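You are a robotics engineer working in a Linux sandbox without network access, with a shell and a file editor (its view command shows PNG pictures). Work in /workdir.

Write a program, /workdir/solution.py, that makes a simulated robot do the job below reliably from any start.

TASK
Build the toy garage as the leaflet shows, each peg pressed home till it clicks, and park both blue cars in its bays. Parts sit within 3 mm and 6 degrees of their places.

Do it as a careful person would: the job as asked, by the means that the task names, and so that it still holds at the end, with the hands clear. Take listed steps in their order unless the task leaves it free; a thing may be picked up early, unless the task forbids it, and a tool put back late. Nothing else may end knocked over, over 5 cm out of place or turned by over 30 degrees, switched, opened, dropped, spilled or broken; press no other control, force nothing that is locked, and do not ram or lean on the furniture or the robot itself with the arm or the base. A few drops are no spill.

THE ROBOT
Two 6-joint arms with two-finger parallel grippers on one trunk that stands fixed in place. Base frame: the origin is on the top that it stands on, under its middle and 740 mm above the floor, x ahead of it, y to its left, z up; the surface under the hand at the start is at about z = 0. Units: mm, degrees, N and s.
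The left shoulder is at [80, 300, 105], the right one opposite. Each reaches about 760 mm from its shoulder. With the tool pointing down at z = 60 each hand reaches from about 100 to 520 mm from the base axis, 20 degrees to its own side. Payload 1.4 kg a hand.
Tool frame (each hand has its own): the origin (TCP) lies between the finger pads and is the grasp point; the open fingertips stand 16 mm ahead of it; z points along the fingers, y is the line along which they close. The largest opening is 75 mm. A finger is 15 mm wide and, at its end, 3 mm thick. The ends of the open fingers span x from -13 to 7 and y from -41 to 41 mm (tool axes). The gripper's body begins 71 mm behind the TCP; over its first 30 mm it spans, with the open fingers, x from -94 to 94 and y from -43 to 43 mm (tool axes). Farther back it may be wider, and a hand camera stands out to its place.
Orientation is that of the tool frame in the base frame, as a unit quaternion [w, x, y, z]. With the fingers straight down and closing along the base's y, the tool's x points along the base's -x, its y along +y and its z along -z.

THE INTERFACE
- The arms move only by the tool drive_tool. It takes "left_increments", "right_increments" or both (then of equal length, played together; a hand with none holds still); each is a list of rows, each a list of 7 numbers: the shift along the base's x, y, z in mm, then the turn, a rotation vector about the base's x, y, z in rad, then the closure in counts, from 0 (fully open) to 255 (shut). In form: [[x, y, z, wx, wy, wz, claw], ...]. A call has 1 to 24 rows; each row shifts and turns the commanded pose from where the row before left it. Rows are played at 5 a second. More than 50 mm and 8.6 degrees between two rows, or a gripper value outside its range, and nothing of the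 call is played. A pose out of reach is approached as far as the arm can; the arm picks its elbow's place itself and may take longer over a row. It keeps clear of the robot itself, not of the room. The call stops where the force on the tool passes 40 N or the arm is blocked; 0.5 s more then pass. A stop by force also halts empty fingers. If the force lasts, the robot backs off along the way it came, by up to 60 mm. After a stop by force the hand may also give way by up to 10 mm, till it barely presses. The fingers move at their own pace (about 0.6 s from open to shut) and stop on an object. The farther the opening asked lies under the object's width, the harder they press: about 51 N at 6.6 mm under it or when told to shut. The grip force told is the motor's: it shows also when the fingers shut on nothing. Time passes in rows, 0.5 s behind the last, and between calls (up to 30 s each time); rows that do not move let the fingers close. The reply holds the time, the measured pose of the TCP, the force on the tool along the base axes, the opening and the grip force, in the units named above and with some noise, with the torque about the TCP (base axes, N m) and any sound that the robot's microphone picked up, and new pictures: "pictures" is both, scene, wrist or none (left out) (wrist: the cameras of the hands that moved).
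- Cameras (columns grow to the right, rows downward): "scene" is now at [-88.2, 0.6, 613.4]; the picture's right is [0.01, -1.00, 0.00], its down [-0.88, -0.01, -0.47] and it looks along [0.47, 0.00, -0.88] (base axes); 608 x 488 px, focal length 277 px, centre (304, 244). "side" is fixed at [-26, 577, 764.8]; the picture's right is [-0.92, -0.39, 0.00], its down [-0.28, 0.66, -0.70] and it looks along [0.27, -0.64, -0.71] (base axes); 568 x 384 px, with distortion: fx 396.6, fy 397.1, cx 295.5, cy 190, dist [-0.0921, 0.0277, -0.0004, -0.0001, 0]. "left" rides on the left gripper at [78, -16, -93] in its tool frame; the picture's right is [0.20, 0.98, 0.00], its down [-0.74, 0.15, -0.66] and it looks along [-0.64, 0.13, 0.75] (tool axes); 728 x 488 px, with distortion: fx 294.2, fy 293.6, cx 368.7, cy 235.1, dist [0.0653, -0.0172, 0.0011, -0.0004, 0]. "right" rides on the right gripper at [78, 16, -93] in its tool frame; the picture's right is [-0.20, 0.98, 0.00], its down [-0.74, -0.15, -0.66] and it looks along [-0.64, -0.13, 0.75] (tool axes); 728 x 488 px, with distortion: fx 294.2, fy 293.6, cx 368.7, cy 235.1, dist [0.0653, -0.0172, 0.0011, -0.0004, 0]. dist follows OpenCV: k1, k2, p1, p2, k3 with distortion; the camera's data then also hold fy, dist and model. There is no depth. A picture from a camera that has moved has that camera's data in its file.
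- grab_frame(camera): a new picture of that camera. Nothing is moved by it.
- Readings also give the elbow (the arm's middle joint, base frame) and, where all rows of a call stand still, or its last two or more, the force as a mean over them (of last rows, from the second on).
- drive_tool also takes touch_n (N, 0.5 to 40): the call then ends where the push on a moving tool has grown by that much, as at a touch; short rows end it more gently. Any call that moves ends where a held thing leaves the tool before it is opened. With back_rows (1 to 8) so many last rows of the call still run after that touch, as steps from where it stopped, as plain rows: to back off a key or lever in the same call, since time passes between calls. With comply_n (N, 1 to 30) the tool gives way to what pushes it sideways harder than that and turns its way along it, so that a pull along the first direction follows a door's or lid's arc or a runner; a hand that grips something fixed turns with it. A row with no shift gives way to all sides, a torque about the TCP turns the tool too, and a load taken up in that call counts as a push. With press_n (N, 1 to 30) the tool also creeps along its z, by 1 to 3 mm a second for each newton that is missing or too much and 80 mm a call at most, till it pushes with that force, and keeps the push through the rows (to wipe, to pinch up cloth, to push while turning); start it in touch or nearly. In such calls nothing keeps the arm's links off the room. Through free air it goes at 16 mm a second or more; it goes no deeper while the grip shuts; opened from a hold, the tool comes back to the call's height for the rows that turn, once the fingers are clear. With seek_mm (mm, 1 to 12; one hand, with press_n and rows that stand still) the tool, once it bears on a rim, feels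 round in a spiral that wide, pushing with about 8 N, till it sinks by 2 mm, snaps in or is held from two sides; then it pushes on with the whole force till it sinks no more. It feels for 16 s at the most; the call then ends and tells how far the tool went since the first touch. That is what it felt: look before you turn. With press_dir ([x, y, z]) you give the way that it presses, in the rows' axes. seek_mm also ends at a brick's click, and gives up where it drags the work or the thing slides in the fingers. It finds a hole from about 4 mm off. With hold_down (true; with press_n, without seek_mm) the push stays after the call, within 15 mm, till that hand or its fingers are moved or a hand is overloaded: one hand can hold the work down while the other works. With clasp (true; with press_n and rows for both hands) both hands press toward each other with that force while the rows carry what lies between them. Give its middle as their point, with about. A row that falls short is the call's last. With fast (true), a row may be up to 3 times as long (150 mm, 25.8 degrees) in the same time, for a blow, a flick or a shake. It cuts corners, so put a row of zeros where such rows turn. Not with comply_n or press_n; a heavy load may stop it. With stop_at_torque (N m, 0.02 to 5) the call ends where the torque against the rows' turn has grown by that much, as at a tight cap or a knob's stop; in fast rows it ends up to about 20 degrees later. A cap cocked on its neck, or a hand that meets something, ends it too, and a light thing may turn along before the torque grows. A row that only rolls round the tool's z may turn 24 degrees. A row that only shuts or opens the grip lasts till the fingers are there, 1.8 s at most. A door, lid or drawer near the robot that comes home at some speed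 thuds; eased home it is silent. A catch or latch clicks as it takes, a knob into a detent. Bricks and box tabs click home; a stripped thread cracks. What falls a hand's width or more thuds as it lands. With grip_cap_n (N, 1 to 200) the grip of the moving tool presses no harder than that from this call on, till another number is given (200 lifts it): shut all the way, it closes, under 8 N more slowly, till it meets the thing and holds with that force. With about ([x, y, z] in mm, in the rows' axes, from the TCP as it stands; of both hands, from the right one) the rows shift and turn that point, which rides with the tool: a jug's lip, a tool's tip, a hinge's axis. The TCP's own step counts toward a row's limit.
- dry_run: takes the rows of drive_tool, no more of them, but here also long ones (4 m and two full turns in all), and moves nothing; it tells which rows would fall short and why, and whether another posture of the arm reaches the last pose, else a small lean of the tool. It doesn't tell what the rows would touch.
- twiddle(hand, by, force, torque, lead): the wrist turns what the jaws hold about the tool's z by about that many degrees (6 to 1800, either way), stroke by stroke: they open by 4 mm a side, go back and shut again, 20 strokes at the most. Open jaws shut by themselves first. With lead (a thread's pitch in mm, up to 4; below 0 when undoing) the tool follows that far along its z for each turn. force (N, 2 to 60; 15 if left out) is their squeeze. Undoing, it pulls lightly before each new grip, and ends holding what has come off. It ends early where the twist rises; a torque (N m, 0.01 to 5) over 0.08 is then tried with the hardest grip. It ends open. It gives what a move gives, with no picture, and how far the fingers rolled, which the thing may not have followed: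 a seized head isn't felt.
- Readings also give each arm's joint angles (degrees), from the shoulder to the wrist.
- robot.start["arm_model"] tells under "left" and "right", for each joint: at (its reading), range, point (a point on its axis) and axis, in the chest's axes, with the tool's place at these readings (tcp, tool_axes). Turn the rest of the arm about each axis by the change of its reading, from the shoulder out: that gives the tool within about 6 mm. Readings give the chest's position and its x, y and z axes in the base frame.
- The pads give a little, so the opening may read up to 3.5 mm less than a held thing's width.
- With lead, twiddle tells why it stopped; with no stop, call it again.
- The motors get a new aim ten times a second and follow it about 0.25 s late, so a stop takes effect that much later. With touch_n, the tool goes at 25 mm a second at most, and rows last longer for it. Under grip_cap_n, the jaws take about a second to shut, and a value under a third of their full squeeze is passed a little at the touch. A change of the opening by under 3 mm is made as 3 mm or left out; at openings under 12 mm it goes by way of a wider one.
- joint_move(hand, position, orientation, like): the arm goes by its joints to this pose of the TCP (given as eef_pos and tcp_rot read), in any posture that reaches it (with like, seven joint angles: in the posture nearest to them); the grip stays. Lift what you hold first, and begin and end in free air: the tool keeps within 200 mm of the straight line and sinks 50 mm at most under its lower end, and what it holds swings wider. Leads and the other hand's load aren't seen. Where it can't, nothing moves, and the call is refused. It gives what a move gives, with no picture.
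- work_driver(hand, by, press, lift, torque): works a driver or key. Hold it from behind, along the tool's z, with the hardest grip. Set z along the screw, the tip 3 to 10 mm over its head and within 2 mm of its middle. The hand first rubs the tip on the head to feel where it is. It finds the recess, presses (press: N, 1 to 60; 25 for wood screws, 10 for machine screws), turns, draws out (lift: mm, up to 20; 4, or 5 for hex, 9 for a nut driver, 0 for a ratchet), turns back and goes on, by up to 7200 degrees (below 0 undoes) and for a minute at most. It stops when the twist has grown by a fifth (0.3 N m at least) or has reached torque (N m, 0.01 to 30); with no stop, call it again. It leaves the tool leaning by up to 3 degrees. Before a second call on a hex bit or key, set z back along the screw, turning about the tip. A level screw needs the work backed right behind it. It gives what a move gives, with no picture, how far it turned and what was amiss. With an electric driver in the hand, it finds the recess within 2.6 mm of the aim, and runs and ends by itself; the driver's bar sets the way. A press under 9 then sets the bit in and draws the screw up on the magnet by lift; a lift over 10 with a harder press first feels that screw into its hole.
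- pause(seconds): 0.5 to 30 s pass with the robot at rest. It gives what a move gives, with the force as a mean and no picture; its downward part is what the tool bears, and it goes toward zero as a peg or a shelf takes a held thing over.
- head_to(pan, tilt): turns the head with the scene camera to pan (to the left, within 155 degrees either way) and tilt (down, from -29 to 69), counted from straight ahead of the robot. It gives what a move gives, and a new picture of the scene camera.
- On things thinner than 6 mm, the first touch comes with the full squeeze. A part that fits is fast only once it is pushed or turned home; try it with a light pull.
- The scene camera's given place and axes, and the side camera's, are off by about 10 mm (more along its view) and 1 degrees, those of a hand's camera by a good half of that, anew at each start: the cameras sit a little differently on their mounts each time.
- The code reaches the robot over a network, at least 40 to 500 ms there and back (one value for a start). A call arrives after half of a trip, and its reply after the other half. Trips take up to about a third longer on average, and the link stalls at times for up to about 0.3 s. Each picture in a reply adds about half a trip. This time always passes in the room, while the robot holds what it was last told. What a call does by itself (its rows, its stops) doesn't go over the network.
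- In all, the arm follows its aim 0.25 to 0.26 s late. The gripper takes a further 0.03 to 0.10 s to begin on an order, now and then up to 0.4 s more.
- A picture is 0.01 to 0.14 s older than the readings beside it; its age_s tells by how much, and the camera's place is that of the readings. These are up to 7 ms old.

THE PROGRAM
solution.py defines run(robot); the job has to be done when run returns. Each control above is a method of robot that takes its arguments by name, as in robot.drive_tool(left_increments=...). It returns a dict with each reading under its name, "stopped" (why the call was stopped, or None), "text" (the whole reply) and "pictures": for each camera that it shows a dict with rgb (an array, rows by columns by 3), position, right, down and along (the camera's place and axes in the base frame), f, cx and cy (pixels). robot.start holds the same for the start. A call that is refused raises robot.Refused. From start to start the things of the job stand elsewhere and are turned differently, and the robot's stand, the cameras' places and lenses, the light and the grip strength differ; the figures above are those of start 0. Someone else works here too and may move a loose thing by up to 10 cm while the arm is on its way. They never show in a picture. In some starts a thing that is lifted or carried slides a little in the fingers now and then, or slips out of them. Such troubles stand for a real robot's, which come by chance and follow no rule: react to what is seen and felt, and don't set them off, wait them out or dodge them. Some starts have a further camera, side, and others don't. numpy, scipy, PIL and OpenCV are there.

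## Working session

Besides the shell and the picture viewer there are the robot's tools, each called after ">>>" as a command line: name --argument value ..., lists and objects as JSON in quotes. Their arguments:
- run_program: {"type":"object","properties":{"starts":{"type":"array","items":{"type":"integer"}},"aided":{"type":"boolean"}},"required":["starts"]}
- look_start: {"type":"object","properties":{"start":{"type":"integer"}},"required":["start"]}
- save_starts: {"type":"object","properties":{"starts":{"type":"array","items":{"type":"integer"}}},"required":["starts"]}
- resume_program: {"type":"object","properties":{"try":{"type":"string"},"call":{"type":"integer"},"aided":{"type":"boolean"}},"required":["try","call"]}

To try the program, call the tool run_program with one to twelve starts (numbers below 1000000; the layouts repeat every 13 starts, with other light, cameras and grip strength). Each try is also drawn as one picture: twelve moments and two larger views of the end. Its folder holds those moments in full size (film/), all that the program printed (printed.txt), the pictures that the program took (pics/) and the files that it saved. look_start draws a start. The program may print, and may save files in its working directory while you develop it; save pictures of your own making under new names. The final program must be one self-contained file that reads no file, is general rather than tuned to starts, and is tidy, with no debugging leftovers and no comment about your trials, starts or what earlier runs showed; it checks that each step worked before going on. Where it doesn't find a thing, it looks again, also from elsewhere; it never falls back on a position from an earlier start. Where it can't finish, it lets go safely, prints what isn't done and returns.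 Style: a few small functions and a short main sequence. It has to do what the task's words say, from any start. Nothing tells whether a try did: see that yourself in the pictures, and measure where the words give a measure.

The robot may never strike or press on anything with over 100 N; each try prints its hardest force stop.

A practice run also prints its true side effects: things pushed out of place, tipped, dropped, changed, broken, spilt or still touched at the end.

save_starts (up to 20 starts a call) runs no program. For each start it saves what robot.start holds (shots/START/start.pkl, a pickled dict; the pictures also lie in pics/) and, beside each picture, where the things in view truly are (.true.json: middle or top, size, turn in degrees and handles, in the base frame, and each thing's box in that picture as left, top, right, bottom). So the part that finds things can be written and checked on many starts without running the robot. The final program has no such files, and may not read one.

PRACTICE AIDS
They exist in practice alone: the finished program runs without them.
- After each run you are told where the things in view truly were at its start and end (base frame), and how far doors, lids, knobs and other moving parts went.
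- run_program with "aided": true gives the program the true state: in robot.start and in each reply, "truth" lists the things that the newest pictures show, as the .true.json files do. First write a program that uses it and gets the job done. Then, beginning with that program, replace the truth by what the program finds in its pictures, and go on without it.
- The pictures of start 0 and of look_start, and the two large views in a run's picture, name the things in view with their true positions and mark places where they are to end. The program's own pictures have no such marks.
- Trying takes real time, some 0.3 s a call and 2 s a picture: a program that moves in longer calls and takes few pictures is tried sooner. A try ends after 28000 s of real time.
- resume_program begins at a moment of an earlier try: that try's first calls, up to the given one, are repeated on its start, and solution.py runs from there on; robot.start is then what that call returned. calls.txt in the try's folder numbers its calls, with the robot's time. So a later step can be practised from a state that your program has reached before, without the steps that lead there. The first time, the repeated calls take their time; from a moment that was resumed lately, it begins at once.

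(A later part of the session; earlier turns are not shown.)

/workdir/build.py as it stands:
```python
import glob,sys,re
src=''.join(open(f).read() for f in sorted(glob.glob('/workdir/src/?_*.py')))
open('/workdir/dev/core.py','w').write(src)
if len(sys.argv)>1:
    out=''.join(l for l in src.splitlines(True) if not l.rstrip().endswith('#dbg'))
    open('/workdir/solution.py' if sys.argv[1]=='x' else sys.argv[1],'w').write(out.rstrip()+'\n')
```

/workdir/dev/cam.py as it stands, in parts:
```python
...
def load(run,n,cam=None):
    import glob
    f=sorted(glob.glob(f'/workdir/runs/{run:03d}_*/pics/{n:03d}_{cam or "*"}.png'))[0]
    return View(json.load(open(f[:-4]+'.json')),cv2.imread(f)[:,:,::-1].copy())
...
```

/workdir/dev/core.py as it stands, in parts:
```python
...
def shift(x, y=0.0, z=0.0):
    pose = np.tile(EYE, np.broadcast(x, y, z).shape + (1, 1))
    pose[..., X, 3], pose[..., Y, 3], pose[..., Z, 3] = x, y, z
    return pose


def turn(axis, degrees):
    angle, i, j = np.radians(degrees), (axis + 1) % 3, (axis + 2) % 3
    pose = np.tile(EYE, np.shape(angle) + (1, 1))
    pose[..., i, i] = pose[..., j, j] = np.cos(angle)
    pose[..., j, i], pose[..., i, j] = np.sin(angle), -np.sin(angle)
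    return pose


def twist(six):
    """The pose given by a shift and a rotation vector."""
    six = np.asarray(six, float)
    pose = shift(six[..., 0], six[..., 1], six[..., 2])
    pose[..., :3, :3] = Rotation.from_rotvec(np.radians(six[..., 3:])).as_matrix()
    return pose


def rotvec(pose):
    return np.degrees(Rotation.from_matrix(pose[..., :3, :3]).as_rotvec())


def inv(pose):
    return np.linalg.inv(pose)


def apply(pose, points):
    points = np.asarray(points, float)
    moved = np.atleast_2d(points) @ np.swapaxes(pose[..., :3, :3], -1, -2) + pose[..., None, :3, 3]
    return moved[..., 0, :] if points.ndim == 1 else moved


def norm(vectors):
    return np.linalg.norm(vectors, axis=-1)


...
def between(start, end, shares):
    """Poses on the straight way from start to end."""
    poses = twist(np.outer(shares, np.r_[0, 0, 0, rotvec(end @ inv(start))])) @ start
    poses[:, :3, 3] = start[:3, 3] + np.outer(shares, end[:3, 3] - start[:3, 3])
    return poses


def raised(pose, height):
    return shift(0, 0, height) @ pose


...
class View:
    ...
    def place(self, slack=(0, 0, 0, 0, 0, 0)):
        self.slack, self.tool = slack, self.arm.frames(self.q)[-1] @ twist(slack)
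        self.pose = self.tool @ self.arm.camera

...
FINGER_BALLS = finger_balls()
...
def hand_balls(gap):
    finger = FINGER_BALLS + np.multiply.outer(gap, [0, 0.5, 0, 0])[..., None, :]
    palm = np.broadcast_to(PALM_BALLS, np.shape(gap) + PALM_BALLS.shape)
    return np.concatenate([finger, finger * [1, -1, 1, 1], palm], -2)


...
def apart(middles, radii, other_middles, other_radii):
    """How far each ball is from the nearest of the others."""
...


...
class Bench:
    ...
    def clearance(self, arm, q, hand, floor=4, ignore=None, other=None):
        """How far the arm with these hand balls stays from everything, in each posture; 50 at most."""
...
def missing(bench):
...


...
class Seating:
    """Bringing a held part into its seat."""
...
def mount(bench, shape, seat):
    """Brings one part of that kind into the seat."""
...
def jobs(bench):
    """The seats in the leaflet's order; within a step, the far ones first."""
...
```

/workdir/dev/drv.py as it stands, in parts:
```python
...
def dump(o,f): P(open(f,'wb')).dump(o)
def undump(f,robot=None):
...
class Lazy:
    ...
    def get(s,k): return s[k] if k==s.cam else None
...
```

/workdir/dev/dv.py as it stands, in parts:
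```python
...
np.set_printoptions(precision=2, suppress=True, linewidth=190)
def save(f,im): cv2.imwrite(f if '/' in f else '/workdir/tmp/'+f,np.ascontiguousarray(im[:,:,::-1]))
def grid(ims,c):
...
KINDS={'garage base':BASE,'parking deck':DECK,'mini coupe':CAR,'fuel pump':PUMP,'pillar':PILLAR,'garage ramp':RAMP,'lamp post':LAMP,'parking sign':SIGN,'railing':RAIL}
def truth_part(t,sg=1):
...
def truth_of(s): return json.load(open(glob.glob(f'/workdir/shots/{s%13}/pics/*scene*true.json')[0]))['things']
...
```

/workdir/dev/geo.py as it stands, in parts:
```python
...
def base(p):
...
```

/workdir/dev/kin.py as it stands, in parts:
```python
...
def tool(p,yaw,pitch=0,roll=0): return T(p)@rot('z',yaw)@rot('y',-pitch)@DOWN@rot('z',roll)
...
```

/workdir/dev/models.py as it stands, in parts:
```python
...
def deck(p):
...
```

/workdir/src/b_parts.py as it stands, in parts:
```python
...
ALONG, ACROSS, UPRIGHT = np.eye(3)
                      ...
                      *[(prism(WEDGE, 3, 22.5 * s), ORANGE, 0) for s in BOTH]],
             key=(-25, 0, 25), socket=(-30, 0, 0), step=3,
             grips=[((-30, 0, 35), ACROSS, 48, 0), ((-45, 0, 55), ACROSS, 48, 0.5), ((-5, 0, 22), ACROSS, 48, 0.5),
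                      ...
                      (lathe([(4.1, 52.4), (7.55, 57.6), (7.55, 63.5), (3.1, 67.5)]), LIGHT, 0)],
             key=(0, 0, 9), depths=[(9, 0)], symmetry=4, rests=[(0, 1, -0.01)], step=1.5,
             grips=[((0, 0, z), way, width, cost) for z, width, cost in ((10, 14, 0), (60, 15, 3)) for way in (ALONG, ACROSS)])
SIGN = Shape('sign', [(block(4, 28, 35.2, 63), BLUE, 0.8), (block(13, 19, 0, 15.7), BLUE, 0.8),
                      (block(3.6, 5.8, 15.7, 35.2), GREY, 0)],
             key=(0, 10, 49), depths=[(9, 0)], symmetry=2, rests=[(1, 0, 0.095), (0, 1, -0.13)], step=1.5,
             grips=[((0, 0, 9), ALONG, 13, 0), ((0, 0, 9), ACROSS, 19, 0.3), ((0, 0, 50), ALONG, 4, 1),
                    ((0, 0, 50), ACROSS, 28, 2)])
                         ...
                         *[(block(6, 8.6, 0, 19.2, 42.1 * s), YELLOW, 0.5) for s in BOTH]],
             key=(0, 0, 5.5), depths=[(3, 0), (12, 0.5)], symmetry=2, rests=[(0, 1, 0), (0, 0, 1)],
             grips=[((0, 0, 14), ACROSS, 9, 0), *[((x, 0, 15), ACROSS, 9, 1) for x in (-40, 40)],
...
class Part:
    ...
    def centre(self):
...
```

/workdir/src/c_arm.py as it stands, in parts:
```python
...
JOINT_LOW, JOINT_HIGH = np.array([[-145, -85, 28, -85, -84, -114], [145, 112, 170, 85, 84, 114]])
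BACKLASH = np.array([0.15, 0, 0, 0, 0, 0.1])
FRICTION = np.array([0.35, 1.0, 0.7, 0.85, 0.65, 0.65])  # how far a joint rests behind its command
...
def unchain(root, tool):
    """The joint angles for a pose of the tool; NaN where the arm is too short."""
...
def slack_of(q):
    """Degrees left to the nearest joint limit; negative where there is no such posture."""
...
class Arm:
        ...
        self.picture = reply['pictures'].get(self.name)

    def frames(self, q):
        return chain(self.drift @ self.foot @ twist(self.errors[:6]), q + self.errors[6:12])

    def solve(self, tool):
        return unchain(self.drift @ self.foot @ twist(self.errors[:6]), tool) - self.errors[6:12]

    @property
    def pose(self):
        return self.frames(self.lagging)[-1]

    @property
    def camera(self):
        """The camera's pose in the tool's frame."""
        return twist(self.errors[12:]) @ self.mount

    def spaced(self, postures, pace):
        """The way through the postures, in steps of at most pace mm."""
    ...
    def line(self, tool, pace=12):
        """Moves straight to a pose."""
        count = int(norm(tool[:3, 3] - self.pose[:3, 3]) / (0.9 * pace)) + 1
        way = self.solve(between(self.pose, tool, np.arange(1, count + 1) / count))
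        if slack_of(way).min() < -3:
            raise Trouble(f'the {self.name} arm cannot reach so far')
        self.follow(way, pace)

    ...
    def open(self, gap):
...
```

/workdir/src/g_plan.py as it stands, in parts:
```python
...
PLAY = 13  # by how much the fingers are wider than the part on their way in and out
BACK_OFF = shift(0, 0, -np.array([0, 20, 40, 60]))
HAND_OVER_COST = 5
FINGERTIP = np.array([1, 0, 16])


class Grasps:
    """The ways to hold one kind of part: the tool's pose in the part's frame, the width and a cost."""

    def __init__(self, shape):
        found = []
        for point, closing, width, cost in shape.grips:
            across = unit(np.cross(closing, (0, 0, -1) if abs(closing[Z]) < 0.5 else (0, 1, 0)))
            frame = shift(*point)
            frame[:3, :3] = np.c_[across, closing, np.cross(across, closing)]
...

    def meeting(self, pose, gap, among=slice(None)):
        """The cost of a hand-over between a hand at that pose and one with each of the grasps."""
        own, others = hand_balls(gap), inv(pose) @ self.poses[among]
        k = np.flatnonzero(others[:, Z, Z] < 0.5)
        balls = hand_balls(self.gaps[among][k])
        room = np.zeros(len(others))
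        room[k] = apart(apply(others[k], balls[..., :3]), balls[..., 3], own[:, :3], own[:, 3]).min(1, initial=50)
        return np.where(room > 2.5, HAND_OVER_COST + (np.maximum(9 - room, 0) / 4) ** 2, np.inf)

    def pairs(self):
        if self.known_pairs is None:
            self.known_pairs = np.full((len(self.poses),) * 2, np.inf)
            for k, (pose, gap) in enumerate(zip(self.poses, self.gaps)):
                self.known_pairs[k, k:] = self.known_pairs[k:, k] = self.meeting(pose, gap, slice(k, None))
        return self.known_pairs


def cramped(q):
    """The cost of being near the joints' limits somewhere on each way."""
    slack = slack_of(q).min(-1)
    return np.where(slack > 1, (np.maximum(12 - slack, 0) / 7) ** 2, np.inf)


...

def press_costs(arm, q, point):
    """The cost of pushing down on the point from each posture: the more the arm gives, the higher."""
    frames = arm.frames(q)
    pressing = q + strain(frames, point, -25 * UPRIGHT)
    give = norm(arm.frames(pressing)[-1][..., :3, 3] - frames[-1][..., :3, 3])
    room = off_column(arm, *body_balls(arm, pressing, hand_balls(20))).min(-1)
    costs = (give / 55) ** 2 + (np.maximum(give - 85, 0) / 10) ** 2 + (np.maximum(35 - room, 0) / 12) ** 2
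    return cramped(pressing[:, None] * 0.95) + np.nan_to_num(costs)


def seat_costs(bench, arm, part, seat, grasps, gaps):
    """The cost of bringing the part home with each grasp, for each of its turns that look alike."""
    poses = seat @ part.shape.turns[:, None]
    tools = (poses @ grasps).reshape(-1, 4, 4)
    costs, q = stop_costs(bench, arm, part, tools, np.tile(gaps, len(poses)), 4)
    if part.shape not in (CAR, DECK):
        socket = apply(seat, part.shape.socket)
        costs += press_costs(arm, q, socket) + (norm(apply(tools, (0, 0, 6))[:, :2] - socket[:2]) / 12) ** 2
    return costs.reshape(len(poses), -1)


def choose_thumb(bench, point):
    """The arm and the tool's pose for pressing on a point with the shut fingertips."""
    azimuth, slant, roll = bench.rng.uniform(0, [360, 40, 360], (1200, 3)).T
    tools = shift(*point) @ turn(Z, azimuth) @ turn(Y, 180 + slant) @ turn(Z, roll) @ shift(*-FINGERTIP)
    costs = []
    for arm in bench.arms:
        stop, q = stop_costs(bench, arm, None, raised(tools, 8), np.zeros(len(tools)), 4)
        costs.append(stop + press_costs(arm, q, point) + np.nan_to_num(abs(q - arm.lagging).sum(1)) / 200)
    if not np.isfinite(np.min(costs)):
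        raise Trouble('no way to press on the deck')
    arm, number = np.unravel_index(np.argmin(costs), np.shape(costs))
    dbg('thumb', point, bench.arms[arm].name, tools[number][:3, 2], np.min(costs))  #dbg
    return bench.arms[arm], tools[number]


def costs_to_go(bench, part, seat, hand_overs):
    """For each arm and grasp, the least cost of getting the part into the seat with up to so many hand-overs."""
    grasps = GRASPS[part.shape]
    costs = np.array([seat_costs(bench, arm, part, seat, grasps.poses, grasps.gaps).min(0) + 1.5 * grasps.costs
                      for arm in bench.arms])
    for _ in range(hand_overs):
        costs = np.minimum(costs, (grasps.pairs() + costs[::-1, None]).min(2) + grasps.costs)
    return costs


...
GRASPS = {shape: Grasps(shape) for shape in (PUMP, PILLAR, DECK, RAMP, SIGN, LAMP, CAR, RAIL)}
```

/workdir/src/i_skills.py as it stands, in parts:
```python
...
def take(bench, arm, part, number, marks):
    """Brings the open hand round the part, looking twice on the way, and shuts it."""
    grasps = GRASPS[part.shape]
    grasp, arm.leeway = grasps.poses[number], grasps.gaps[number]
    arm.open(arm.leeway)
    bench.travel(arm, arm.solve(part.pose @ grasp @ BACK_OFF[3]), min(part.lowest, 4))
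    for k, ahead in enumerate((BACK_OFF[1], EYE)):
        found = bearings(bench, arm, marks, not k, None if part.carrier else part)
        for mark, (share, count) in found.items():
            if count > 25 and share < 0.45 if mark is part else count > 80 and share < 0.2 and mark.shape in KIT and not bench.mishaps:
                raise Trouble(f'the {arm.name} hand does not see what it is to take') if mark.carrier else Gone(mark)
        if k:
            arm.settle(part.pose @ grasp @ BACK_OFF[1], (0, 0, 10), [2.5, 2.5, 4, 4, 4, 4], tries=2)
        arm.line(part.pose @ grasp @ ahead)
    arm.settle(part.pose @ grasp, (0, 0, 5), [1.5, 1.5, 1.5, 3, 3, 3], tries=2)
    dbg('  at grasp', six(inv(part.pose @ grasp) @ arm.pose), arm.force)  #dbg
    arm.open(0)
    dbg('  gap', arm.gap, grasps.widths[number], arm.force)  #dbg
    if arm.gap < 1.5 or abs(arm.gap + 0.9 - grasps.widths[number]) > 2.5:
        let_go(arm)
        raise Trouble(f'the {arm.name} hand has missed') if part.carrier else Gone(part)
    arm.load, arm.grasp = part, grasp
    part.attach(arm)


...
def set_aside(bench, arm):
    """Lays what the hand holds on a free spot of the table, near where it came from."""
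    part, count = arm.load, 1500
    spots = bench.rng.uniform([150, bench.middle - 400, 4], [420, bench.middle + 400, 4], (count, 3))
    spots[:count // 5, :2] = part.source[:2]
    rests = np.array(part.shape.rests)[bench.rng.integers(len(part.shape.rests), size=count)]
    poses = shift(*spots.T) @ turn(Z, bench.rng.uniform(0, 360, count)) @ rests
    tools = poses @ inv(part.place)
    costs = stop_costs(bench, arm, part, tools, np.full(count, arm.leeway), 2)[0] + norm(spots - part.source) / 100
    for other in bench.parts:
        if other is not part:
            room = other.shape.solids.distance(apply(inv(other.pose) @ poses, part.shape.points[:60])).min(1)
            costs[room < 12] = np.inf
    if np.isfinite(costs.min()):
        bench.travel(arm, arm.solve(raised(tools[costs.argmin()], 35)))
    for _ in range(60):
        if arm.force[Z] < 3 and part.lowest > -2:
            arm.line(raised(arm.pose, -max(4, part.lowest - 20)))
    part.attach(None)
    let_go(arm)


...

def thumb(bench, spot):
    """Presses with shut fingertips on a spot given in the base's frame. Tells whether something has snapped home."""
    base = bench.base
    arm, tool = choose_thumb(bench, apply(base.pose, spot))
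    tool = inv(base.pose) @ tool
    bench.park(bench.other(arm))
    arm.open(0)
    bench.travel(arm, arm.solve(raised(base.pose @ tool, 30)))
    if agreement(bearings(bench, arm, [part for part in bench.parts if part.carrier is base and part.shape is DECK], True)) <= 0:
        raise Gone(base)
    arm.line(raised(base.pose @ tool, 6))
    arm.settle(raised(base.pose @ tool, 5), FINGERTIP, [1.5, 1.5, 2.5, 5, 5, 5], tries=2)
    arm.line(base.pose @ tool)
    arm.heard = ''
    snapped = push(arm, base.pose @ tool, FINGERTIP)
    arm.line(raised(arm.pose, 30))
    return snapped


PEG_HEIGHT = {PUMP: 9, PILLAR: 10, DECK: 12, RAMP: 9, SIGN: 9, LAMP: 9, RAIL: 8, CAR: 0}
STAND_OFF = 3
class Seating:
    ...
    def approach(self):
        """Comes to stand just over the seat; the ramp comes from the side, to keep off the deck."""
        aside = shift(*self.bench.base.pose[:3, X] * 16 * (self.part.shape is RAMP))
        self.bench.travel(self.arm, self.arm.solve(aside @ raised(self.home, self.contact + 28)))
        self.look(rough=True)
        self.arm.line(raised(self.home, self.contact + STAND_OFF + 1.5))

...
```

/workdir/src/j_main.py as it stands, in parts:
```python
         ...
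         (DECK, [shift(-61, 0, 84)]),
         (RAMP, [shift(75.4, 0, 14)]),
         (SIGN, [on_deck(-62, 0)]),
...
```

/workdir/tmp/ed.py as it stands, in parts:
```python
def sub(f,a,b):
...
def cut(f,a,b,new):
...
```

```bash
cd /workdir; cat runs/021_start9/out.txt | cut -c1-200
```

```text
tool right [ 0.12  0.22 -0.97] 1.219397509637748
    [250] look right [-0.97 -0.54  1.57  0.22  0.41  0.4 ] deck:0.76/249
  press right 10 [-0.38 -0.77  0.21] [ 0.5  0.8 10.6] 
  press right 17 [-0.82 -1.   -0.57] [ 0.2  0.6 15.3] 
  press right 22 [-1.04 -1.43 -1.16] [ 0.5  0.7 20.4] 
  press right 27 [-2.41 -2.39 -5.7 ] [ 0.3 -0.2 24.2] 
  press right 31 [-2.75 -2.77 -6.58] [-0.3 -0.2 26.8] 
  press right 34 [-3.33 -2.48 -6.98] [ 0.9 -0.3 29.9] 
  press right 37 [-3.61 -2.44 -7.27] [ 0.7  0.5 33.5] 
  press right 40 [-3.74 -2.68 -7.46] [-0.1  1.2 36.6] 
  held [-0.2  0.3 37.2] 
[('garage base', [219.0, -85.0, 12.0], 0), ('parking deck', [278.0, -70.0, 95.0], 0)]
tool right [ 0.18  0.11 -0.98] 0.9048966441782604
    [272] look right [-1.16  0.7   1.08 -0.02  0.63  0.48] deck:0.79/254
  press right 10 [-1.73 -0.21  0.36] [-0.1  0.8  9.1] 
  press right 17 [-1.92 -0.52 -0.52] [-0.5  0.6 15.4] 
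  press right 22 [-2.07 -0.74 -1.12] [-0.1  0.5 21.8] 
  press right 27 [-3.67 -1.89 -5.64] [ 0.6  0.2 24.1] 
  press right 31 [-3.95 -1.82 -6.13] [ 0.1  0.4 27.7] 
  press right 34 [-4.07 -1.89 -6.03] [ 0.9  1.2 30.4] 
  held [ 0.3  1.8 31.4] 
tool left [-0.14 -0.53 -0.84] 21.295797821536357
    [286] look left [-1.54 -1.88  0.81 -0.5  -0.01  0.21] deck:0.68/158
  press left 10 [1.47 0.99 1.1 ] [ 0.1 -0.1  8.7] 
  press left 17 [ 0.82  2.22 -0.61] [-0.3  1.  18.4] 
  press left 22 [-0.47  4.03 -5.28] [-0.3  0.2 20.9] 
  press left 27 [-0.64  4.67 -7.65] [-0.3 -1.1 26.2] 
  press left 31 [-0.52  5.22 -8.2 ] [-1.4  0.2 28.9] 
  held [-1.2  0.5 30.2] 
[-0.5  0.6 30.3]  
    [316] look right [-0.11  0.36  1.92  0.01  0.56  0.37] deck:0.74/271
pull 9.4 [ 0.  -0.3 -2.5]
[('garage base', [219.0, -85.0, 12.0], 0), ('parking deck', [278.0, -71.0, 96.0], 0)]
pull 9.4 [ 1.   0.1 -2. ]
[('garage base', [219.0, -85.0, 12.0], 0), ('parking deck', [278.0, -71.0, 97.0], 0)]
pull 9.4 [ 1.  -0.2 -2.6]
[('garage base', [219.0, -85.0, 12.0], 0), ('parking deck', [278.0, -71.0, 98.0], 0)]
cpu 5.988176367 327
```

```bash
cd /workdir; for s in 0 2 9; do echo == $s; awk '/checkpoint.*deck/{exit} 1' runs/018_start$s/out.txt | grep -E "  down|  press|snap" | cut -c1-120 | awk '{printf "%s%s", $0, (/snap/?"\n":" |")}' | sed 's/  */ /g' | cut -c1-330; done
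```

```text
== 0
 down [ 0.84 -0.19 2.57] [1.7 1.3 1.6] | press 10 [ 0.15 -1.12 0.88] [ 1.1 -0.3 8.4] | press 17 [-0.73 -1.32 0.18] [ 0.9 -0.4 15.7] | [59] right {'heard': 'snap'}
 press 22 [-0.75 -1.39 -1.43] [-1.4 1. 19.1] | down [-0.18 -0.44 2.39] [ 1.2 -1.3 2. ] | press 10 [-0.02 0.32 1.03] [0. 0.3 9.3] | press 17 [0.26 0.73 0.29] [ 0. -0.8 16.7] | [103] left {'heard': 'snap'}
 press 22 [-0.01 2.02 -1.54] [ 0.5 0.4 22.1] | down [0.93 0.2 0.72] [1.4 1.2 0. ] | press 10 [ 0.14 -0.09 -0.87] [2. 1.2 9.8] | [131] right {'heard': 'snap'}
 press 17 [-0.26 0.05 -2.67] [ 1.2 0.9 16.7] | down [0.08 0.28 2.04] [1.6 1.4 0.3] | press 10 [-1.18 -0.54 -0.24] [ 0.4 -0.3 8.6] | press 17 [-1.78 -0.74 -1.03] [ 0.4 -0.2 14.8] | [157] right {'heard': 'snap'}
 press 22 [-1.72 -1.31 -2.22] [ 1. 1.2 18.8] | [200] right {'heard': 'snap'}
 down [-0.75 -0.1 0.49] [1.5 2.8 2.2] | down [0.46 0.42 1.51] [0.3 2. 0.7] | press 10 [-0.28 -0.09 0.63] [0.6 0.4 7. ] | press 17 [-0.51 -0.37 -0.16] [-0.7 0.6 14.8] | [225] right {'heard': 'snap'}
 press 22 [-0.79 -0.66 -1.56] [-1.1 -0.3 19.2] |
== 2
 down [1.27 0.33 2.37] [1.3 0.1 2.3] | press 10 [0.5 0.23 0.22] [0.1 0.1 7.9] | press 17 [ 0.34 0.04 -0.97] [-1.1 -0.4 14.1] | [85] left {'heard': 'snap'}
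 press 22 [-0.17 0.12 -2.23] [-1. -0.3 19.7] | down [ 0.4 -0.41 2.83] [ 1.9 -0.8 2.3] | press 10 [-0.1 -0.52 1.17] [ 0.2 -0.5 9. ] | press 17 [-0.6 -0.64 0.1 ] [-0.2 0.5 13.6] | [127] left {'heard': 'snap'}
 press 22 [-0.66 -0.79 -1.38] [-0.3 -0.2 20. ] | down [ 1.01 -1.2 1.78] [ 1.7 -0.3 1.9] | press 10 [ 0.07 -0.64 -1.34] [-2.3 -0.4 7.4] | press 17 [-0.18 -0.87 -2.89] [-0.1 -0.2 13.6] | [247] left {'heard': 'snap'}
 press 22 [-0.03 -1.08 -4.43] [ 0.1 0.2 17.2] | down [0.93 0.39 2.55] [1.7 1. 3.2] | press 10 [-0.03 -1.57 -2.61] [ 0.4 1.1 10.5] | [324] right stopped in row 4 (right hand): the arm was blocked {'heard': 'snap'}
 down [-0.96 -1.5 -1.15] [2.7 2.2 2.5] | press 10 [-2.07 -3.78 -6.67] [-1.2 0.7 9.4] |
== 9
 down [ 0.46 -0.53 2.9 ] [1.8 0.8 2.3] | press 10 [-0.41 -0.8 1.12] [-0.7 0.2 9. ] | press 17 [-1.04 -0.83 0.33] [ 0.2 -0.3 16. ] | [68] right {'heard': 'snap'}
 press 22 [-1.31 -1.34 -1.16] [-0.1 0.6 20.8] | down [-0.41 -0.06 1.99] [ 0.3 -0.1 1. ] | press 10 [-1.15 0.01 0.56] [ 0. -1.3 11.5] | [110] left {'heard': 'snap'}
 press 17 [-1.69 1.14 -0.98] [-0.9 -1.7 17.8] | down [-0.16 -0.91 0.63] [1.6 0.7 1.9] | press 10 [-0.97 -1.13 -0.74] [1.2 1.2 9.2] | press 17 [-1.6 -1.17 -1.81] [ 0.3 -0.7 12.7] | [137] right {'heard': 'snap'}
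 press 22 [-1.61 -1.21 -3.09] [ 1.3 1.3 19.1] | down [-0.26 1.45 1.85] [1.3 1.6 3.5] | press 10 [-0.76 0.62 0.08] [ 0.2 1.1 10.3] | [166] right {'heard': 'snap'}
 press 17 [-1.04 0.5 -1.9 ] [-1.5 -0.7 14.9] | down [-0.29 0.12 2.44] [1.5 0.6 1.6] | press 10 [-0.91 -0.07 1.26] [0.2 0.2 9.6] | [192] right {'heard': 'snap'}
 press 17 [-1.75 -0.04 -0.13] [-1.9 -1. 15.5] | down [-0.51 0.98 1.36] [-0.1 2.3 1.2] | press 10 [-0.98 0.48 0.27] [-1.2 1.1 7.2] | press 17 [-1.25 -0.4 -0.61] [-0.2 -1.2 14.5] | [219] right {'heard': 'snap'}
 press 22 [-1.37 -0.47 -1.7 ] [ 0. 0.4 19.2] |
```

```bash
cd /workdir
cat tmp/ed.py; python - <<'E'
import pickle
log=pickle.load(open('/workdir/runs/020_start9/log.pkl','rb'))
last={}
for n,k,r in log:
    for t in r.get('truth') or []:
        if t['name'] in('parking sign','garage ramp','garage base','parking deck') or (t['name']=='lamp post' and t['centre'][2]>100): last[t['name']]=t
for t in last.values(): print(t)
E
grep -v "track\|truth-mine" runs/020_start9/out.txt | sed -n '/checkpoint 489/,$p' | head -30 | cut -c1-200
```

```text
def sub(f,a,b):
    f='/workdir/src/'+f; s=open(f).read(); assert s.count(a)==1,(f,a,s.count(a))
    open(f,'w').write(s.replace(a,b))
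def cut(f,a,b,new):
    f='/workdir/src/'+f; s=open(f).read(); assert s.count(a)==1,(f,a,s.count(a)); i=s.index(a); j=s.index(b,i+1) if b else len(s)
    open(f,'w').write(s[:i]+new+s[j:])
{'name': 'garage base', 'centre': [219.0, -85.0, 12.0], 'size': [280.0, 170.0, 24.0], 'yaw': -166.0, 'tilt': 0, 'foot_top_z': [0.0, 24.0]}
{'name': 'parking deck', 'centre': [278.0, -70.0, 95.0], 'size': [150.0, 164.0, 22.0], 'yaw': -166.0, 'tilt': 0, 'foot_top_z': [84.0, 106.0]}
{'name': 'garage ramp', 'centre': [145.0, -104.0, 55.0], 'size': [121.0, 48.0, 82.0], 'yaw': -166.0, 'tilt': 0, 'foot_top_z': [14.0, 96.0]}
{'name': 'parking sign', 'centre': [338.0, -55.0, 122.0], 'size': [13.0, 28.0, 63.0], 'yaw': 14.0, 'tilt': 0, 'foot_top_z': [90.0, 153.0]}
{'name': 'lamp post', 'centre': [348.0, -94.0, 124.0], 'size': [15.0, 15.0, 67.0], 'yaw': -75.0, 'tilt': 0, 'foot_top_z': [90.0, 157.0]}
== checkpoint 489 lamp cpu 10 clock 790.8
pick lamp [ 401.88 -324.89   36.93] right 94 [ 0.27  0.   -0.96]
    [493] look right [1.39 0.39 0.18 0.06 0.25 0.06] lamp:0.99/104 tray:0.96/48
    [496] look right [-1.18  0.09  0.46 -0.17  0.05  0.26] lamp:0.84/109 tray:1.00/39
  at grasp [ 0.42  0.49  0.86 -0.27  0.17 -0.12] [ 1.3 -0.3 -0.8]
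  gap 13.3 14 [0.7 0.1 0.4]
    [504] look right [0 0 0 0 0 0]  slid [-1.87  0.17 -1.57  0.16 -1.13 -0.09]
  direct right [inf inf inf inf]
  via 15.085599988741311 17.69303662048844
hand over 29 [ 35.17 -30.53 147.88 -34.07  22.22  30.31]
    [507] look right [0 0 0 0 0 0]  slid [-2.01  0.13 -1.44  0.11 -1.04 -0.19]
    [512] look left [-1.32 -2.94  1.55  0.11  0.24 -0.09] lamp:0.95/20
    [515] look left [-0.13 -0.85  0.16 -0.23  0.2   0.28] lamp:1.00/14
  at grasp [-0.39  0.13 -0.54 -0.11  0.   -0.23] [-0.3 -0.2 -0.2]
  gap 18.7 14 [-1.2  1.  -1.1]
the left hand has missed
  direct right [inf inf inf inf]
  via 15.49936620184749 17.73140848352641
hand over 31 [ 50.19   5.4  130.45 -61.76  12.75  37.08]
    [533] look right [0 0 0 0 0 0]  slid [-1.99  0.13 -1.44  0.11 -0.99 -0.13]
    [537] look left [0 0 0 0 0 0] 
    [540] look left [0 0 0 0 0 0] 
  at grasp [ 0.62  1.14  0.06 -0.64  0.51  0.16] [-0.2 -1.   0. ]
  gap 20.7 14 [-0.2  1.2 -0.2]
the left hand has missed
  direct right [inf inf inf inf]
  via 15.633063642380014 18.143586704241038
hand over 31 [ 40.55 -24.28 148.55 -16.23  11.97  76.01]
    [559] look right [0 0 0 0 0 0]  slid [-2.02  0.22 -1.41 -0.04 -0.99 -0.07]
    [564] look left [-1.12 -1.26  1.16 -0.13  0.42  0.42] lamp:1.00/16
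```

```bash
cd /workdir; cat > tmp/a.py <<'E'
import sys; sys.path.insert(0,'/workdir/tmp')
from ed import *
sub('b_parts.py',"key=(0, 0, 9), depths=[(9, 0)], symmetry=4, rests=[(0, 1, -0.01)], step=1.5,\n             grips=[((0, 0, z), way, width, cost) for z, width, cost in ((10, 14, 0), (60, 15, 3))",
 "key=(0, 0, 9), depths=[(9, 0), (12, 0.3)], symmetry=4, rests=[(0, 1, -0.01)], step=1.5,\n             grips=[((0, 0, z), way, width, cost) for z, width, cost in ((12, 14, 0), (60, 15, 3))")
sub('b_parts.py',"key=(0, 10, 49), depths=[(9, 0)],","key=(0, 10, 49), depths=[(9, 0), (12.5, 0.3)],")
sub('b_parts.py',"grips=[((0, 0, 9), ALONG, 13, 0), ((0, 0, 9), ACROSS, 19, 0.3), ((0, 0, 50), ALONG, 4, 1),","grips=[((0, 0, 10.5), ALONG, 13, 0), ((0, 0, 10.5), ACROSS, 19, 0.3), ((0, 0, 50), ALONG, 4, 1),")
sub('b_parts.py',"depths=[(3, 0), (12, 0.5)], symmetry=2, rests=[(0, 1, 0), (0, 0, 1)]","depths=[(3, 0), (9, 0), (13, 0.5)], symmetry=2, rests=[(0, 1, 0), (0, 0, 1)]")
sub('b_parts.py',"socket=(-30, 0, 0)","socket=(-30.7, 0, 0)")
sub('j_main.py',"shift(75.4, 0, 14)","shift(76.1, 0, 14)")
cut('g_plan.py',"def choose_thumb","def costs_to_go","")
sub('g_plan.py',"FINGERTIP = np.array([1, 0, 16])\n","")
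cut('i_skills.py',"def thumb(","PEG_HEIGHT","")
cut('g_plan.py',"    def meeting(","    def pairs(",'''    def meeting(self, pose, gap, among=slice(None)):
        """The cost of a hand-over between a hand at that pose and one with each of the grasps."""
        own, others = swept_balls(gap), inv(pose) @ self.poses[among]
        k = np.flatnonzero(others[:, Z, Z] < 0.5)
        balls = swept_balls(self.gaps[among][k])
        room = np.zeros(len(others))
        room[k] = apart(apply(others[k], balls[..., :3]), balls[..., 3], own[:, :3], own[:, 3]).min(1, initial=50)
        return np.where(room > 2.5, HAND_OVER_COST + (np.maximum(9 - room, 0) / 4) ** 2, np.inf)

''')
sub('g_plan.py',"class Grasps:",'''def swept_balls(gap):
    """The hand's balls with the fingers open, and those of the fingers' ends when they are shut on the part."""
    return np.concatenate([hand_balls(gap), hand_balls(gap - PLAY)[..., np.r_[:22, 35:57], :]], -2)


class Grasps:''')
sub('g_plan.py',"""        costs += press_costs(arm, q, socket) + (norm(apply(tools, (0, 0, 6))[:, :2] - socket[:2]) / 12) ** 2
""","""        costs += press_costs(arm, q, socket) + (norm(apply(tools, (0, 0, 6))[:, :2] - socket[:2]) / 12) ** 2
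        fingers = hand_balls(np.tile(gaps, len(poses)) - PLAY)[:, :70]
        spare = (apply(tools, fingers[..., :3])[..., Z] - fingers[..., 3]).min(1) - socket[Z]
        costs += np.where(spare > 3 + bench.mishaps / 2, (np.maximum(8 - spare, 0) / 2.5) ** 2, np.inf)
""")
E
python tmp/a.py; python build.py; cd dev; python - <<'E'
from dv import *
print(len(FINGER_BALLS))
for s,g in GRASPS.items():
    t=time.time(); p=g.pairs(); print(s.name,len(g.poses),np.isfinite(p).mean().round(2),round(time.time()-t,1))
E
```

```text
35
pump 710 0.18 11.0
pillar 380 0.16 2.6
deck 56 0.06 0.0
ramp 163 0.32 0.4
sign 338 0.23 1.9
lamp 384 0.19 2.6
car 258 0.21 1.0
railing 910 0.31 18.0
```

```bash
cd /workdir; cat > dev/plan.py <<'E'
# planner test without robot: perfect tracking, noisy grasps
from drv import *
import os
def cache():
    f='/workdir/tmp/pairs.pkl'; old=pickle.load(open(f,'rb')) if os.path.exists(f) else {}; new={}
    for s,g in GRASPS.items():
        key=(s.name,g.poses.round(3).tobytes(),g.gaps.tobytes())
        if key in old: g.known_pairs=old[key]
        new[key]=g.pairs()
    if set(new)!=set(old): pickle.dump(new,open(f,'wb'))
cache()
rng=np.random.default_rng(0); LOG=[]; S={}
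core.BACKLASH[:]=0
def drive(self,aims=(),still=1,**o):
    aims=np.reshape(aims,(-1,6)); S['rows']+=len(aims)+still
    if len(aims): self.q=self.lagging=self.aim=aims[-1]
def follow(self,postures,pace):
    way=self.spaced([self.lagging,*postures],pace); b=S['bench']
    self.drive(way[1:])
def settle(self,tool,*a,**k):
    q=self.solve(tool)
    if slack_of(q)>-3: self.drive([q])
def open_(self,gap):
    self.gap=gap if gap else self.leeway-PLAY-0.9 if self.leeway<75 else 47
Arm.drive,Arm.follow,Arm.settle,Arm.open,Arm.relax=drive,follow,settle,open_,lambda s:None
def bearings(bench,arm,marks=(),rough=False,target=None,grip=None):
    if arm.load and grip is not None: arm.load.place=twist(rng.normal(size=6)*[1,0,1,0,1.2,0])@inv(arm.grasp)
    return {p:(1,100) for p in marks}
core.bearings=bearings
def push(arm,tool,point): return True
core.push=push
Seating.peck=lambda s,o:(s.aim(o),True)[1]
core.dbg=lambda *a:LOG.append(a)
def load(st):
    f=f'/workdir/tmp/b{st}.pkl'; T=truth_of(st)
    if os.path.exists(f): bench=undump(f)
    else:
        bench=undump('/workdir/tmp/b1.pkl'); bench.parts=[p for p in bench.parts if p.shape in TRAYS]
    for shape in missing(bench):
        for t in T:
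            if KINDS.get(t['name']) is shape and not any(p.shape is shape and norm(p.centre-t['centre'])<25 for p in bench.parts):
                p=truth_part(t); p.place=raised(p.place,-2)
                if t['tilt']>5: p.place=min((truth_part(t,sg).place for sg in (1,-1)),key=lambda M:abs(apply(M,shape.corners)[:,2].min()-3))
                bench.parts.append(p)
                if shape is BASE: bench.base=p
    for p in bench.parts: p.source=p.centre
    bench.mishaps=0
    for a in bench.arms: a.q=a.lagging=a.aim=a.parked; a.sag=np.zeros(6); a.friction=np.zeros(6); a.load=None; a.gap=75; a.force=np.zeros(3)
    return bench
def job(bench,verbose=False):
    S['bench']=bench; S['rows']=0; out=[]
    for shape,seat in jobs(bench):
        LOG.clear(); err=''
        for bench.mishaps in range(3):
            try: mount(bench,shape,seat); break
            except Trouble as e:
                err+=' !'+str(e)
                if verbose: print(traceback.format_exc()[-700:]); [print(*l) for l in LOG]
        else:
            for a in bench.arms: a.load=None; a.q=a.lagging=a.aim=a.parked
            p=next(p for p in bench.parts if p.shape is shape and p.carrier is not bench.base); p.carrier,p.place=bench.base,seat; err+=' FAILED'
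        d=[l for l in LOG if l[0]=='  direct']; h=sum(l[0]=='hand over' for l in LOG)
        out.append(f"{shape.name[:3]}{'H'*h}:{d[-1][2].min() if d else -1:.0f}{d[-1][1][0] if d else ''}{err}")
    return ' '.join(out)
if __name__=='__main__':
    for a in sys.argv[1:]:
        st,_,yaw=a.partition(':'); bench=load(int(st.rstrip('v'))); t=time.time()
        if yaw: bench.base.place=bench.base.place@turn(Z,float(yaw))
        print(a,'base',bench.base.centre[:2].round(),rotvec(bench.base.pose)[2].round(),job(bench,'v' in st),round(time.time()-t),flush=True)
E
cd dev; python plan.py 0; (python plan.py 1 2 3 4 5 6 > ../tmp/f1.txt 2>&1 & python plan.py 7 8 9 10 11 12 > ../tmp/f2.txt 2>&1; wait); cat ../tmp/f1.txt ../tmp/f2.txt | cut -c1-700
```

```text
0 base [257.  -7.] 45.0 pum:1r pumH:2l pil:1r pil:1r pil:2r pil:1r dec:3l ram:2l sig:4r lam:3r lam:2r car:2r carHH:2r rai:3r raiH:7l 9
1 base [328. 211.] -162.0 pumH:2l pumH:2l pil:5l pil:4l pilHH:1l pilHH:1l dec:1l ram:2l sig:9l lam:5l lam:7l car:3l carH:3r raiH:5l raiH:2l 14
2 base [391. 197.] -98.0 pumH:1l pumH:1l pil:3l pilHH:2l pil:3l pilHH:1l decHHH:1r ramHH:1l sigHH:3l lam:2l lam:4l carH:3r carH:3r raiHHH:333r raiHHH:207r 17
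3 base [321. 208.] -16.0 pumH:0l pumHHH:1l pil:2l pilHH:1l pilHH:1l pil:7r decHH:0l ramHH:2l sigHH:15l lam:9l lam:11l car:2l car:3l raiH:1l raiH:1l 15
4 base [305. 200.] -89.0 pumH:1l pumH:1l pil:2l pil:13l pil:2l pilHH:1l dec:2l ramHH:1l sigHH:2l lam:2l lam:3l carHH:5l carHHHH:5l !a car is not where it was !a car is not where it was raiHHH:14l !a railing is not where it was raiH:128r 20
5 base [308. 198.] -177.0 pumH:1l pumH:2l pil:3l pil:2l pil:7r pilH:3l decH:2r ram:11l sig:7l lam:5l lam:8l carH:4r carHHH:2l rai:2l rai:2l 13
6 base [290. 268.] -95.0 pumH:0l pumHH:1l pil:1l pil:2l pil:1l pilHH:1l dec:2l ramHH:3l !no free way for the right arm sig:2l lam:2l lam:2l car:4l carHH:3r raiHHH:13l raiH:337r 16
7 base [246. 129.] -178.0 pumH:1l pumH:1l pil:5r pil:3l pil:2r pilHHH:1l dec:0l ram:2l sigHH:4l lam:4l lam:3l car:4r car:-1 !no way to take a car to its place !no way to take a car to its place !no way to take a car to its place FAILED rai:2l raiH:2l 13
8 base [287. 233.] 161.0 pumH:1l pumH:2l pil:2l pilHH:1l pil:3l pilHH:0l dec:0l ram:-1 !no way to take a ramp to its place !no way to take a ramp to its place !no way to take a ramp to its place FAILED sig:6l lam:3l lam:8l carHH:2l carHH:3l raiH:2l raiH:5l 13
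9 base [220. -87.] -166.0 pum:1r pumH:3l pil:1r pil:2r pil:1r pil:1r dec:0r ram:2r sig:4r lam:4r lam:4r car:2r carHH:3r raiHH:1r raiH:6l 10
10 base [333. 193.] 86.0 pumH:1l pumH:1l pil:2l pil:6r pil:3l pil:2r dec:1l ram:2l sig:8r lam:3l lam:3l car:4l car:-1 !no way to take a car to its place !no way to take a car to its place !no way to take a car to its place FAILED raiH:5l raiH:4l 11
11 base [ 271. -195.] 82.0 pumHH:0r pumHH:1r pil:1r pil:1r pil:2r pil:15r dec:-1 !no way to take a deck to its place !no way to take a deck to its place !no way to take a deck to its place FAILED ramH:0r sig:6r lam:1r lam:13r car:4r car:5r raiHHH:288l raiHH:14r !a railing is not where it was 18
12 base [ 306. -194.] -149.0 pumHH:2r pumHH:1r pil:2r pil:2r pil:1r pil:1r dec:0r ramHH:33r sigHHHH:3r !a sign is not where it was lam:8r lam:8r car:2r carHH:2r rai:2r raiHH:1r 15
```

```bash
cd /workdir; python - <<'E'
import pickle
st=pickle.load(open('shots/0/start.pkl','rb'))
for j in st['arm_model']['left']['joints'] if 'joints' in st['arm_model']['left'] else [st['arm_model']['left']]: print(str(j)[:900])
E
cat > tmp/a.py <<'E'
import sys; sys.path.insert(0,'/workdir/tmp')
from ed import *
cut('c_arm.py',"    def solve(self, tool):","    @property\n    def pose",'''    def solve(self, tool, leeway=0):
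        """The joint angles for a pose. Where the wrist cannot bend so far, the tool leans out by up to leeway degrees."""
        root, lean = self.drift @ self.foot @ twist(self.errors[:6]), 0
        q = unchain(root, tool) - self.errors[6:12]
        for _ in range(3 if np.any(leeway) else 0):
            lean = np.clip(lean + 0.7 * np.nan_to_num(q[..., 3] - JOINT_HIGH[3] + 1), 0, leeway)
            swing, leaning = turn(Z, np.nan_to_num(q[..., 0])), tool.copy()
            leaning[..., :3, :3] = (swing @ turn(Y, -lean) @ inv(swing) @ tool)[..., :3, :3]
            q = unchain(root, leaning) - self.errors[6:12]
        return q

''')
sub('c_arm.py',"def solve(self, tool, leeway=0):","def solve(self, tool, most_lean=0):")
sub('c_arm.py',"by up to leeway degrees.","by up to so many degrees.")
sub('c_arm.py',"np.any(leeway)","np.any(most_lean)")
sub('c_arm.py',"+ 1), 0, leeway)","+ 1), 0, most_lean)")
sub('c_arm.py',"way = self.solve(between(self.pose, tool, np.arange(1, count + 1) / count))","way = self.solve(between(self.pose, tool, np.arange(1, count + 1) / count), LEAN)")
sub('c_arm.py',"BACKLASH = ","LEAN = 20\nBACKLASH = ")
cut('g_plan.py',"def cramped(q):","def press_costs",'''def squeeze(room, ample, scant):
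    """The cost of having so little room: none if ample, steep under scant, and no way at all well under that."""
    return np.where(room > scant - 2.5, (np.maximum(ample - room, 0) / (ample - scant) * 1.5) ** 2
                    + 3 * np.maximum(scant - room, 0) ** 2, np.inf)


def cramped(q):
    """The cost of being near the joints' limits somewhere on each way."""
    return squeeze(slack_of(q).min(-1), 9, 0.5)


def stop_costs(bench, arm, part, tools, gaps, floor):
    """The cost of coming to each of the tool poses with open fingers and of lifting from there."""
    strict = arm.solve(np.stack([tools, raised(tools, 13)], 1))
    costs = cramped(strict) + (1 + tools[:, Z, Z]) * 2
    k = np.flatnonzero(np.isfinite(costs))
    if len(k):
        q = arm.solve(np.concatenate([tools[k, None] @ BACK_OFF, raised(tools[k], 35)[:, None]], 1), LEAN)
        costs[k] += squeeze(slack_of(q).min(1), 0.5, 0) * (slack_of(q).min(1) < 0)
        room = bench.clearance(arm, np.nan_to_num(q), hand_balls(gaps[k])[:, None], floor, part).min(1)
        costs[k] += squeeze(room, 8, 2.5)
    return costs, strict[:, 0]


''')
sub('g_plan.py',"costs[k] += squeeze(slack_of(q).min(1), 0.5, 0) * (slack_of(q).min(1) < 0)\n        room","room")
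sub('g_plan.py',"costs[k] += squeeze(room, 8, 2.5)","costs[k] += squeeze(room, 8, 2.5) + np.where(slack_of(q).min(1) > -1.5, 0, np.inf)")
sub('g_plan.py',"costs += np.where(spare > 3 + bench.mishaps / 2, (np.maximum(8 - spare, 0) / 2.5) ** 2, np.inf)","costs += squeeze(spare - bench.mishaps / 2, 8, 4.5)")
sub('i_skills.py',"arm.solve(part.pose @ grasp @ BACK_OFF[3]), min","arm.solve(part.pose @ grasp @ BACK_OFF[3], LEAN), min")
sub('i_skills.py',"arm.solve(raised(tools[costs.argmin()], 35))","arm.solve(raised(tools[costs.argmin()], 35), LEAN)")
sub('i_skills.py',"self.arm.solve(aside @ raised(self.home, self.contact + 28))","self.arm.solve(aside @ raised(self.home, self.contact + 28), LEAN)")
E
python tmp/a.py; python build.py; cd dev;  (python plan.py 0 1 2 3 4 5 6 > ../tmp/f1.txt 2>&1 & python plan.py 7 8 9 10 11 12 > ../tmp/f2.txt 2>&1; wait); cat ../tmp/f1.txt ../tmp/f2.txt | cut -c1-700
```

```text
{'at': [0.55, 24.64, 0.0, 76.29, 79.32, 89.34, 0.72], 'range': [[-148.0, 173.0], [-88.0, 118.0], [0.0, 0.0], [2.0, 175.0], [-88.0, 88.0], [2.0, 178.0], [-118.0, 118.0]], 'point': [[60.0, 300.0, -40.9], [80.0, 299.8, 0.0], [80.0, 299.8, 0.0], [190.1, 298.7, 240.0], [442.0, 296.3, 252.5], [481.2, 296.0, 178.3], [441.5, 295.9, 143.2]], 'axis': [[0.0, 0.0, -1.0], [0.0096, 1.0, 0.0], [0.0, 0.0, 0.0], [0.0096, 1.0, 0.0], [0.0096, 1.0, 0.0], [0.9999, -0.0096, -0.0044], [0.0045, 0.0115, 0.9999]], 'slides': [False, False, False, False, False, False, False], 'tcp': [396.9, 294.3, 12.4], 'tool_axes': [[-1.0, -0.0031, 0.0046], [-0.0031, 0.9999, -0.0115], [-0.0045, -0.0115, -0.9999]]}
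0 base [257.  -7.] 45.0 pum:1r pumH:2l pil:1r pil:0r pil:1r pil:1r dec:0l ram:1l sig:1r lam:1r lam:1r car:2r car:2r rai:1r raiH:3l 12
1 base [328. 211.] -162.0 pumH:1l pumHH:1l pil:6l pil:3l pilHH:1l pilHH:0l dec:0l ram:2l sig:10l lam:3l lam:2l car:4l carH:5r raiH:4l raiH:2l 17
2 base [391. 197.] -98.0 pumH:1l pumH:1l pil:2l pil:8l pil:2l pilHH:0l dec:0l ramHH:2l sig:7l lam:2l lam:2l car:2l car:3l raiH:6l raiH:1l 15
3 base [321. 208.] -16.0 pumH:0l pumHHH:2l pil:1l pilHH:1l pilHH:0l pil:10r decHH:0l ramHH:1l sigHH:2l lam:1l lam:3l car:2l car:1l raiH:1l raiH:1l 22
4 base [305. 200.] -89.0 pumH:1l pumHH:1l pil:2l pil:2l pil:2l pilHH:0l dec:0l ramHH:1l sigHH:1l lam:1l lam:7l car:2l car:3l raiH:2l raiH:1l 18
5 base [308. 198.] -177.0 pumH:1l pumH:2l pil:3l pil:2l pil:1l !a pillar is not where it was pil:2l decH:1r ram:19l sig:6l lam:2l lam:1l carH:4r carHHH:2l rai:3l rai:1l 16
6 base [290. 268.] -95.0 pum:1l pumH:1l pil:1l pil:1l pil:1l pilHH:0l dec:0l ramHH:2l sig:1l lam:1l lam:0l car:2l car:2l raiH:1l raiH:2l 17
7 base [246. 129.] -178.0 pumH:1l pumH:1l pilHH:1l !a pillar is not where it was pil:2l pil:2r pilH:3l dec:0l ram:2l sigHH:2l lam:1l lam:5l car:2r carHH:1l rai:2l raiH:2l 18
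8 base [287. 233.] 161.0 pumH:1l pumH:2l pil:1l pil:2l pil:2l pilHH:0l dec:0l ramHHHH:34l !the left arm cannot reach so far sig:4l lam:2l lam:1l carH:6l carHH:3l raiH:1l raiH:2l 17
9 base [220. -87.] -166.0 pum:1r pumH:2l pil:1r pil:2r pil:0r pil:1r dec:1l ram:2l sig:2r lam:2r lam:2r car:2r carHH:4r raiHH:3r raiH:2l 15
10 base [333. 193.] 86.0 pumH:1l pumH:2l pil:2l pilHH:4r pil:2l pil:2r dec:0l ram:1l sig:3r lam:2l lam:4r car:1l car:-1 !no way to take a car to its place !no way to take a car to its place !no way to take a car to its place FAILED raiH:2l raiH:1l 17
11 base [ 271. -195.] 82.0 pumHH:0r pumHH:0r pil:1r pil:1r pil:3r pilHH:1r decHH:1l ramH:0r sig:1r lam:0r lam:1r car:2r car:2r raiHH:1r raiHH:1r 18
12 base [ 306. -194.] -149.0 pumHH:1r pumHH:1r pil:2r pil:1r pil:1r pil:1r dec:0r ram:18r sig:2r lam:2r lam:2r car:2r carHH:2r rai:2r raiHH:2r 14
```

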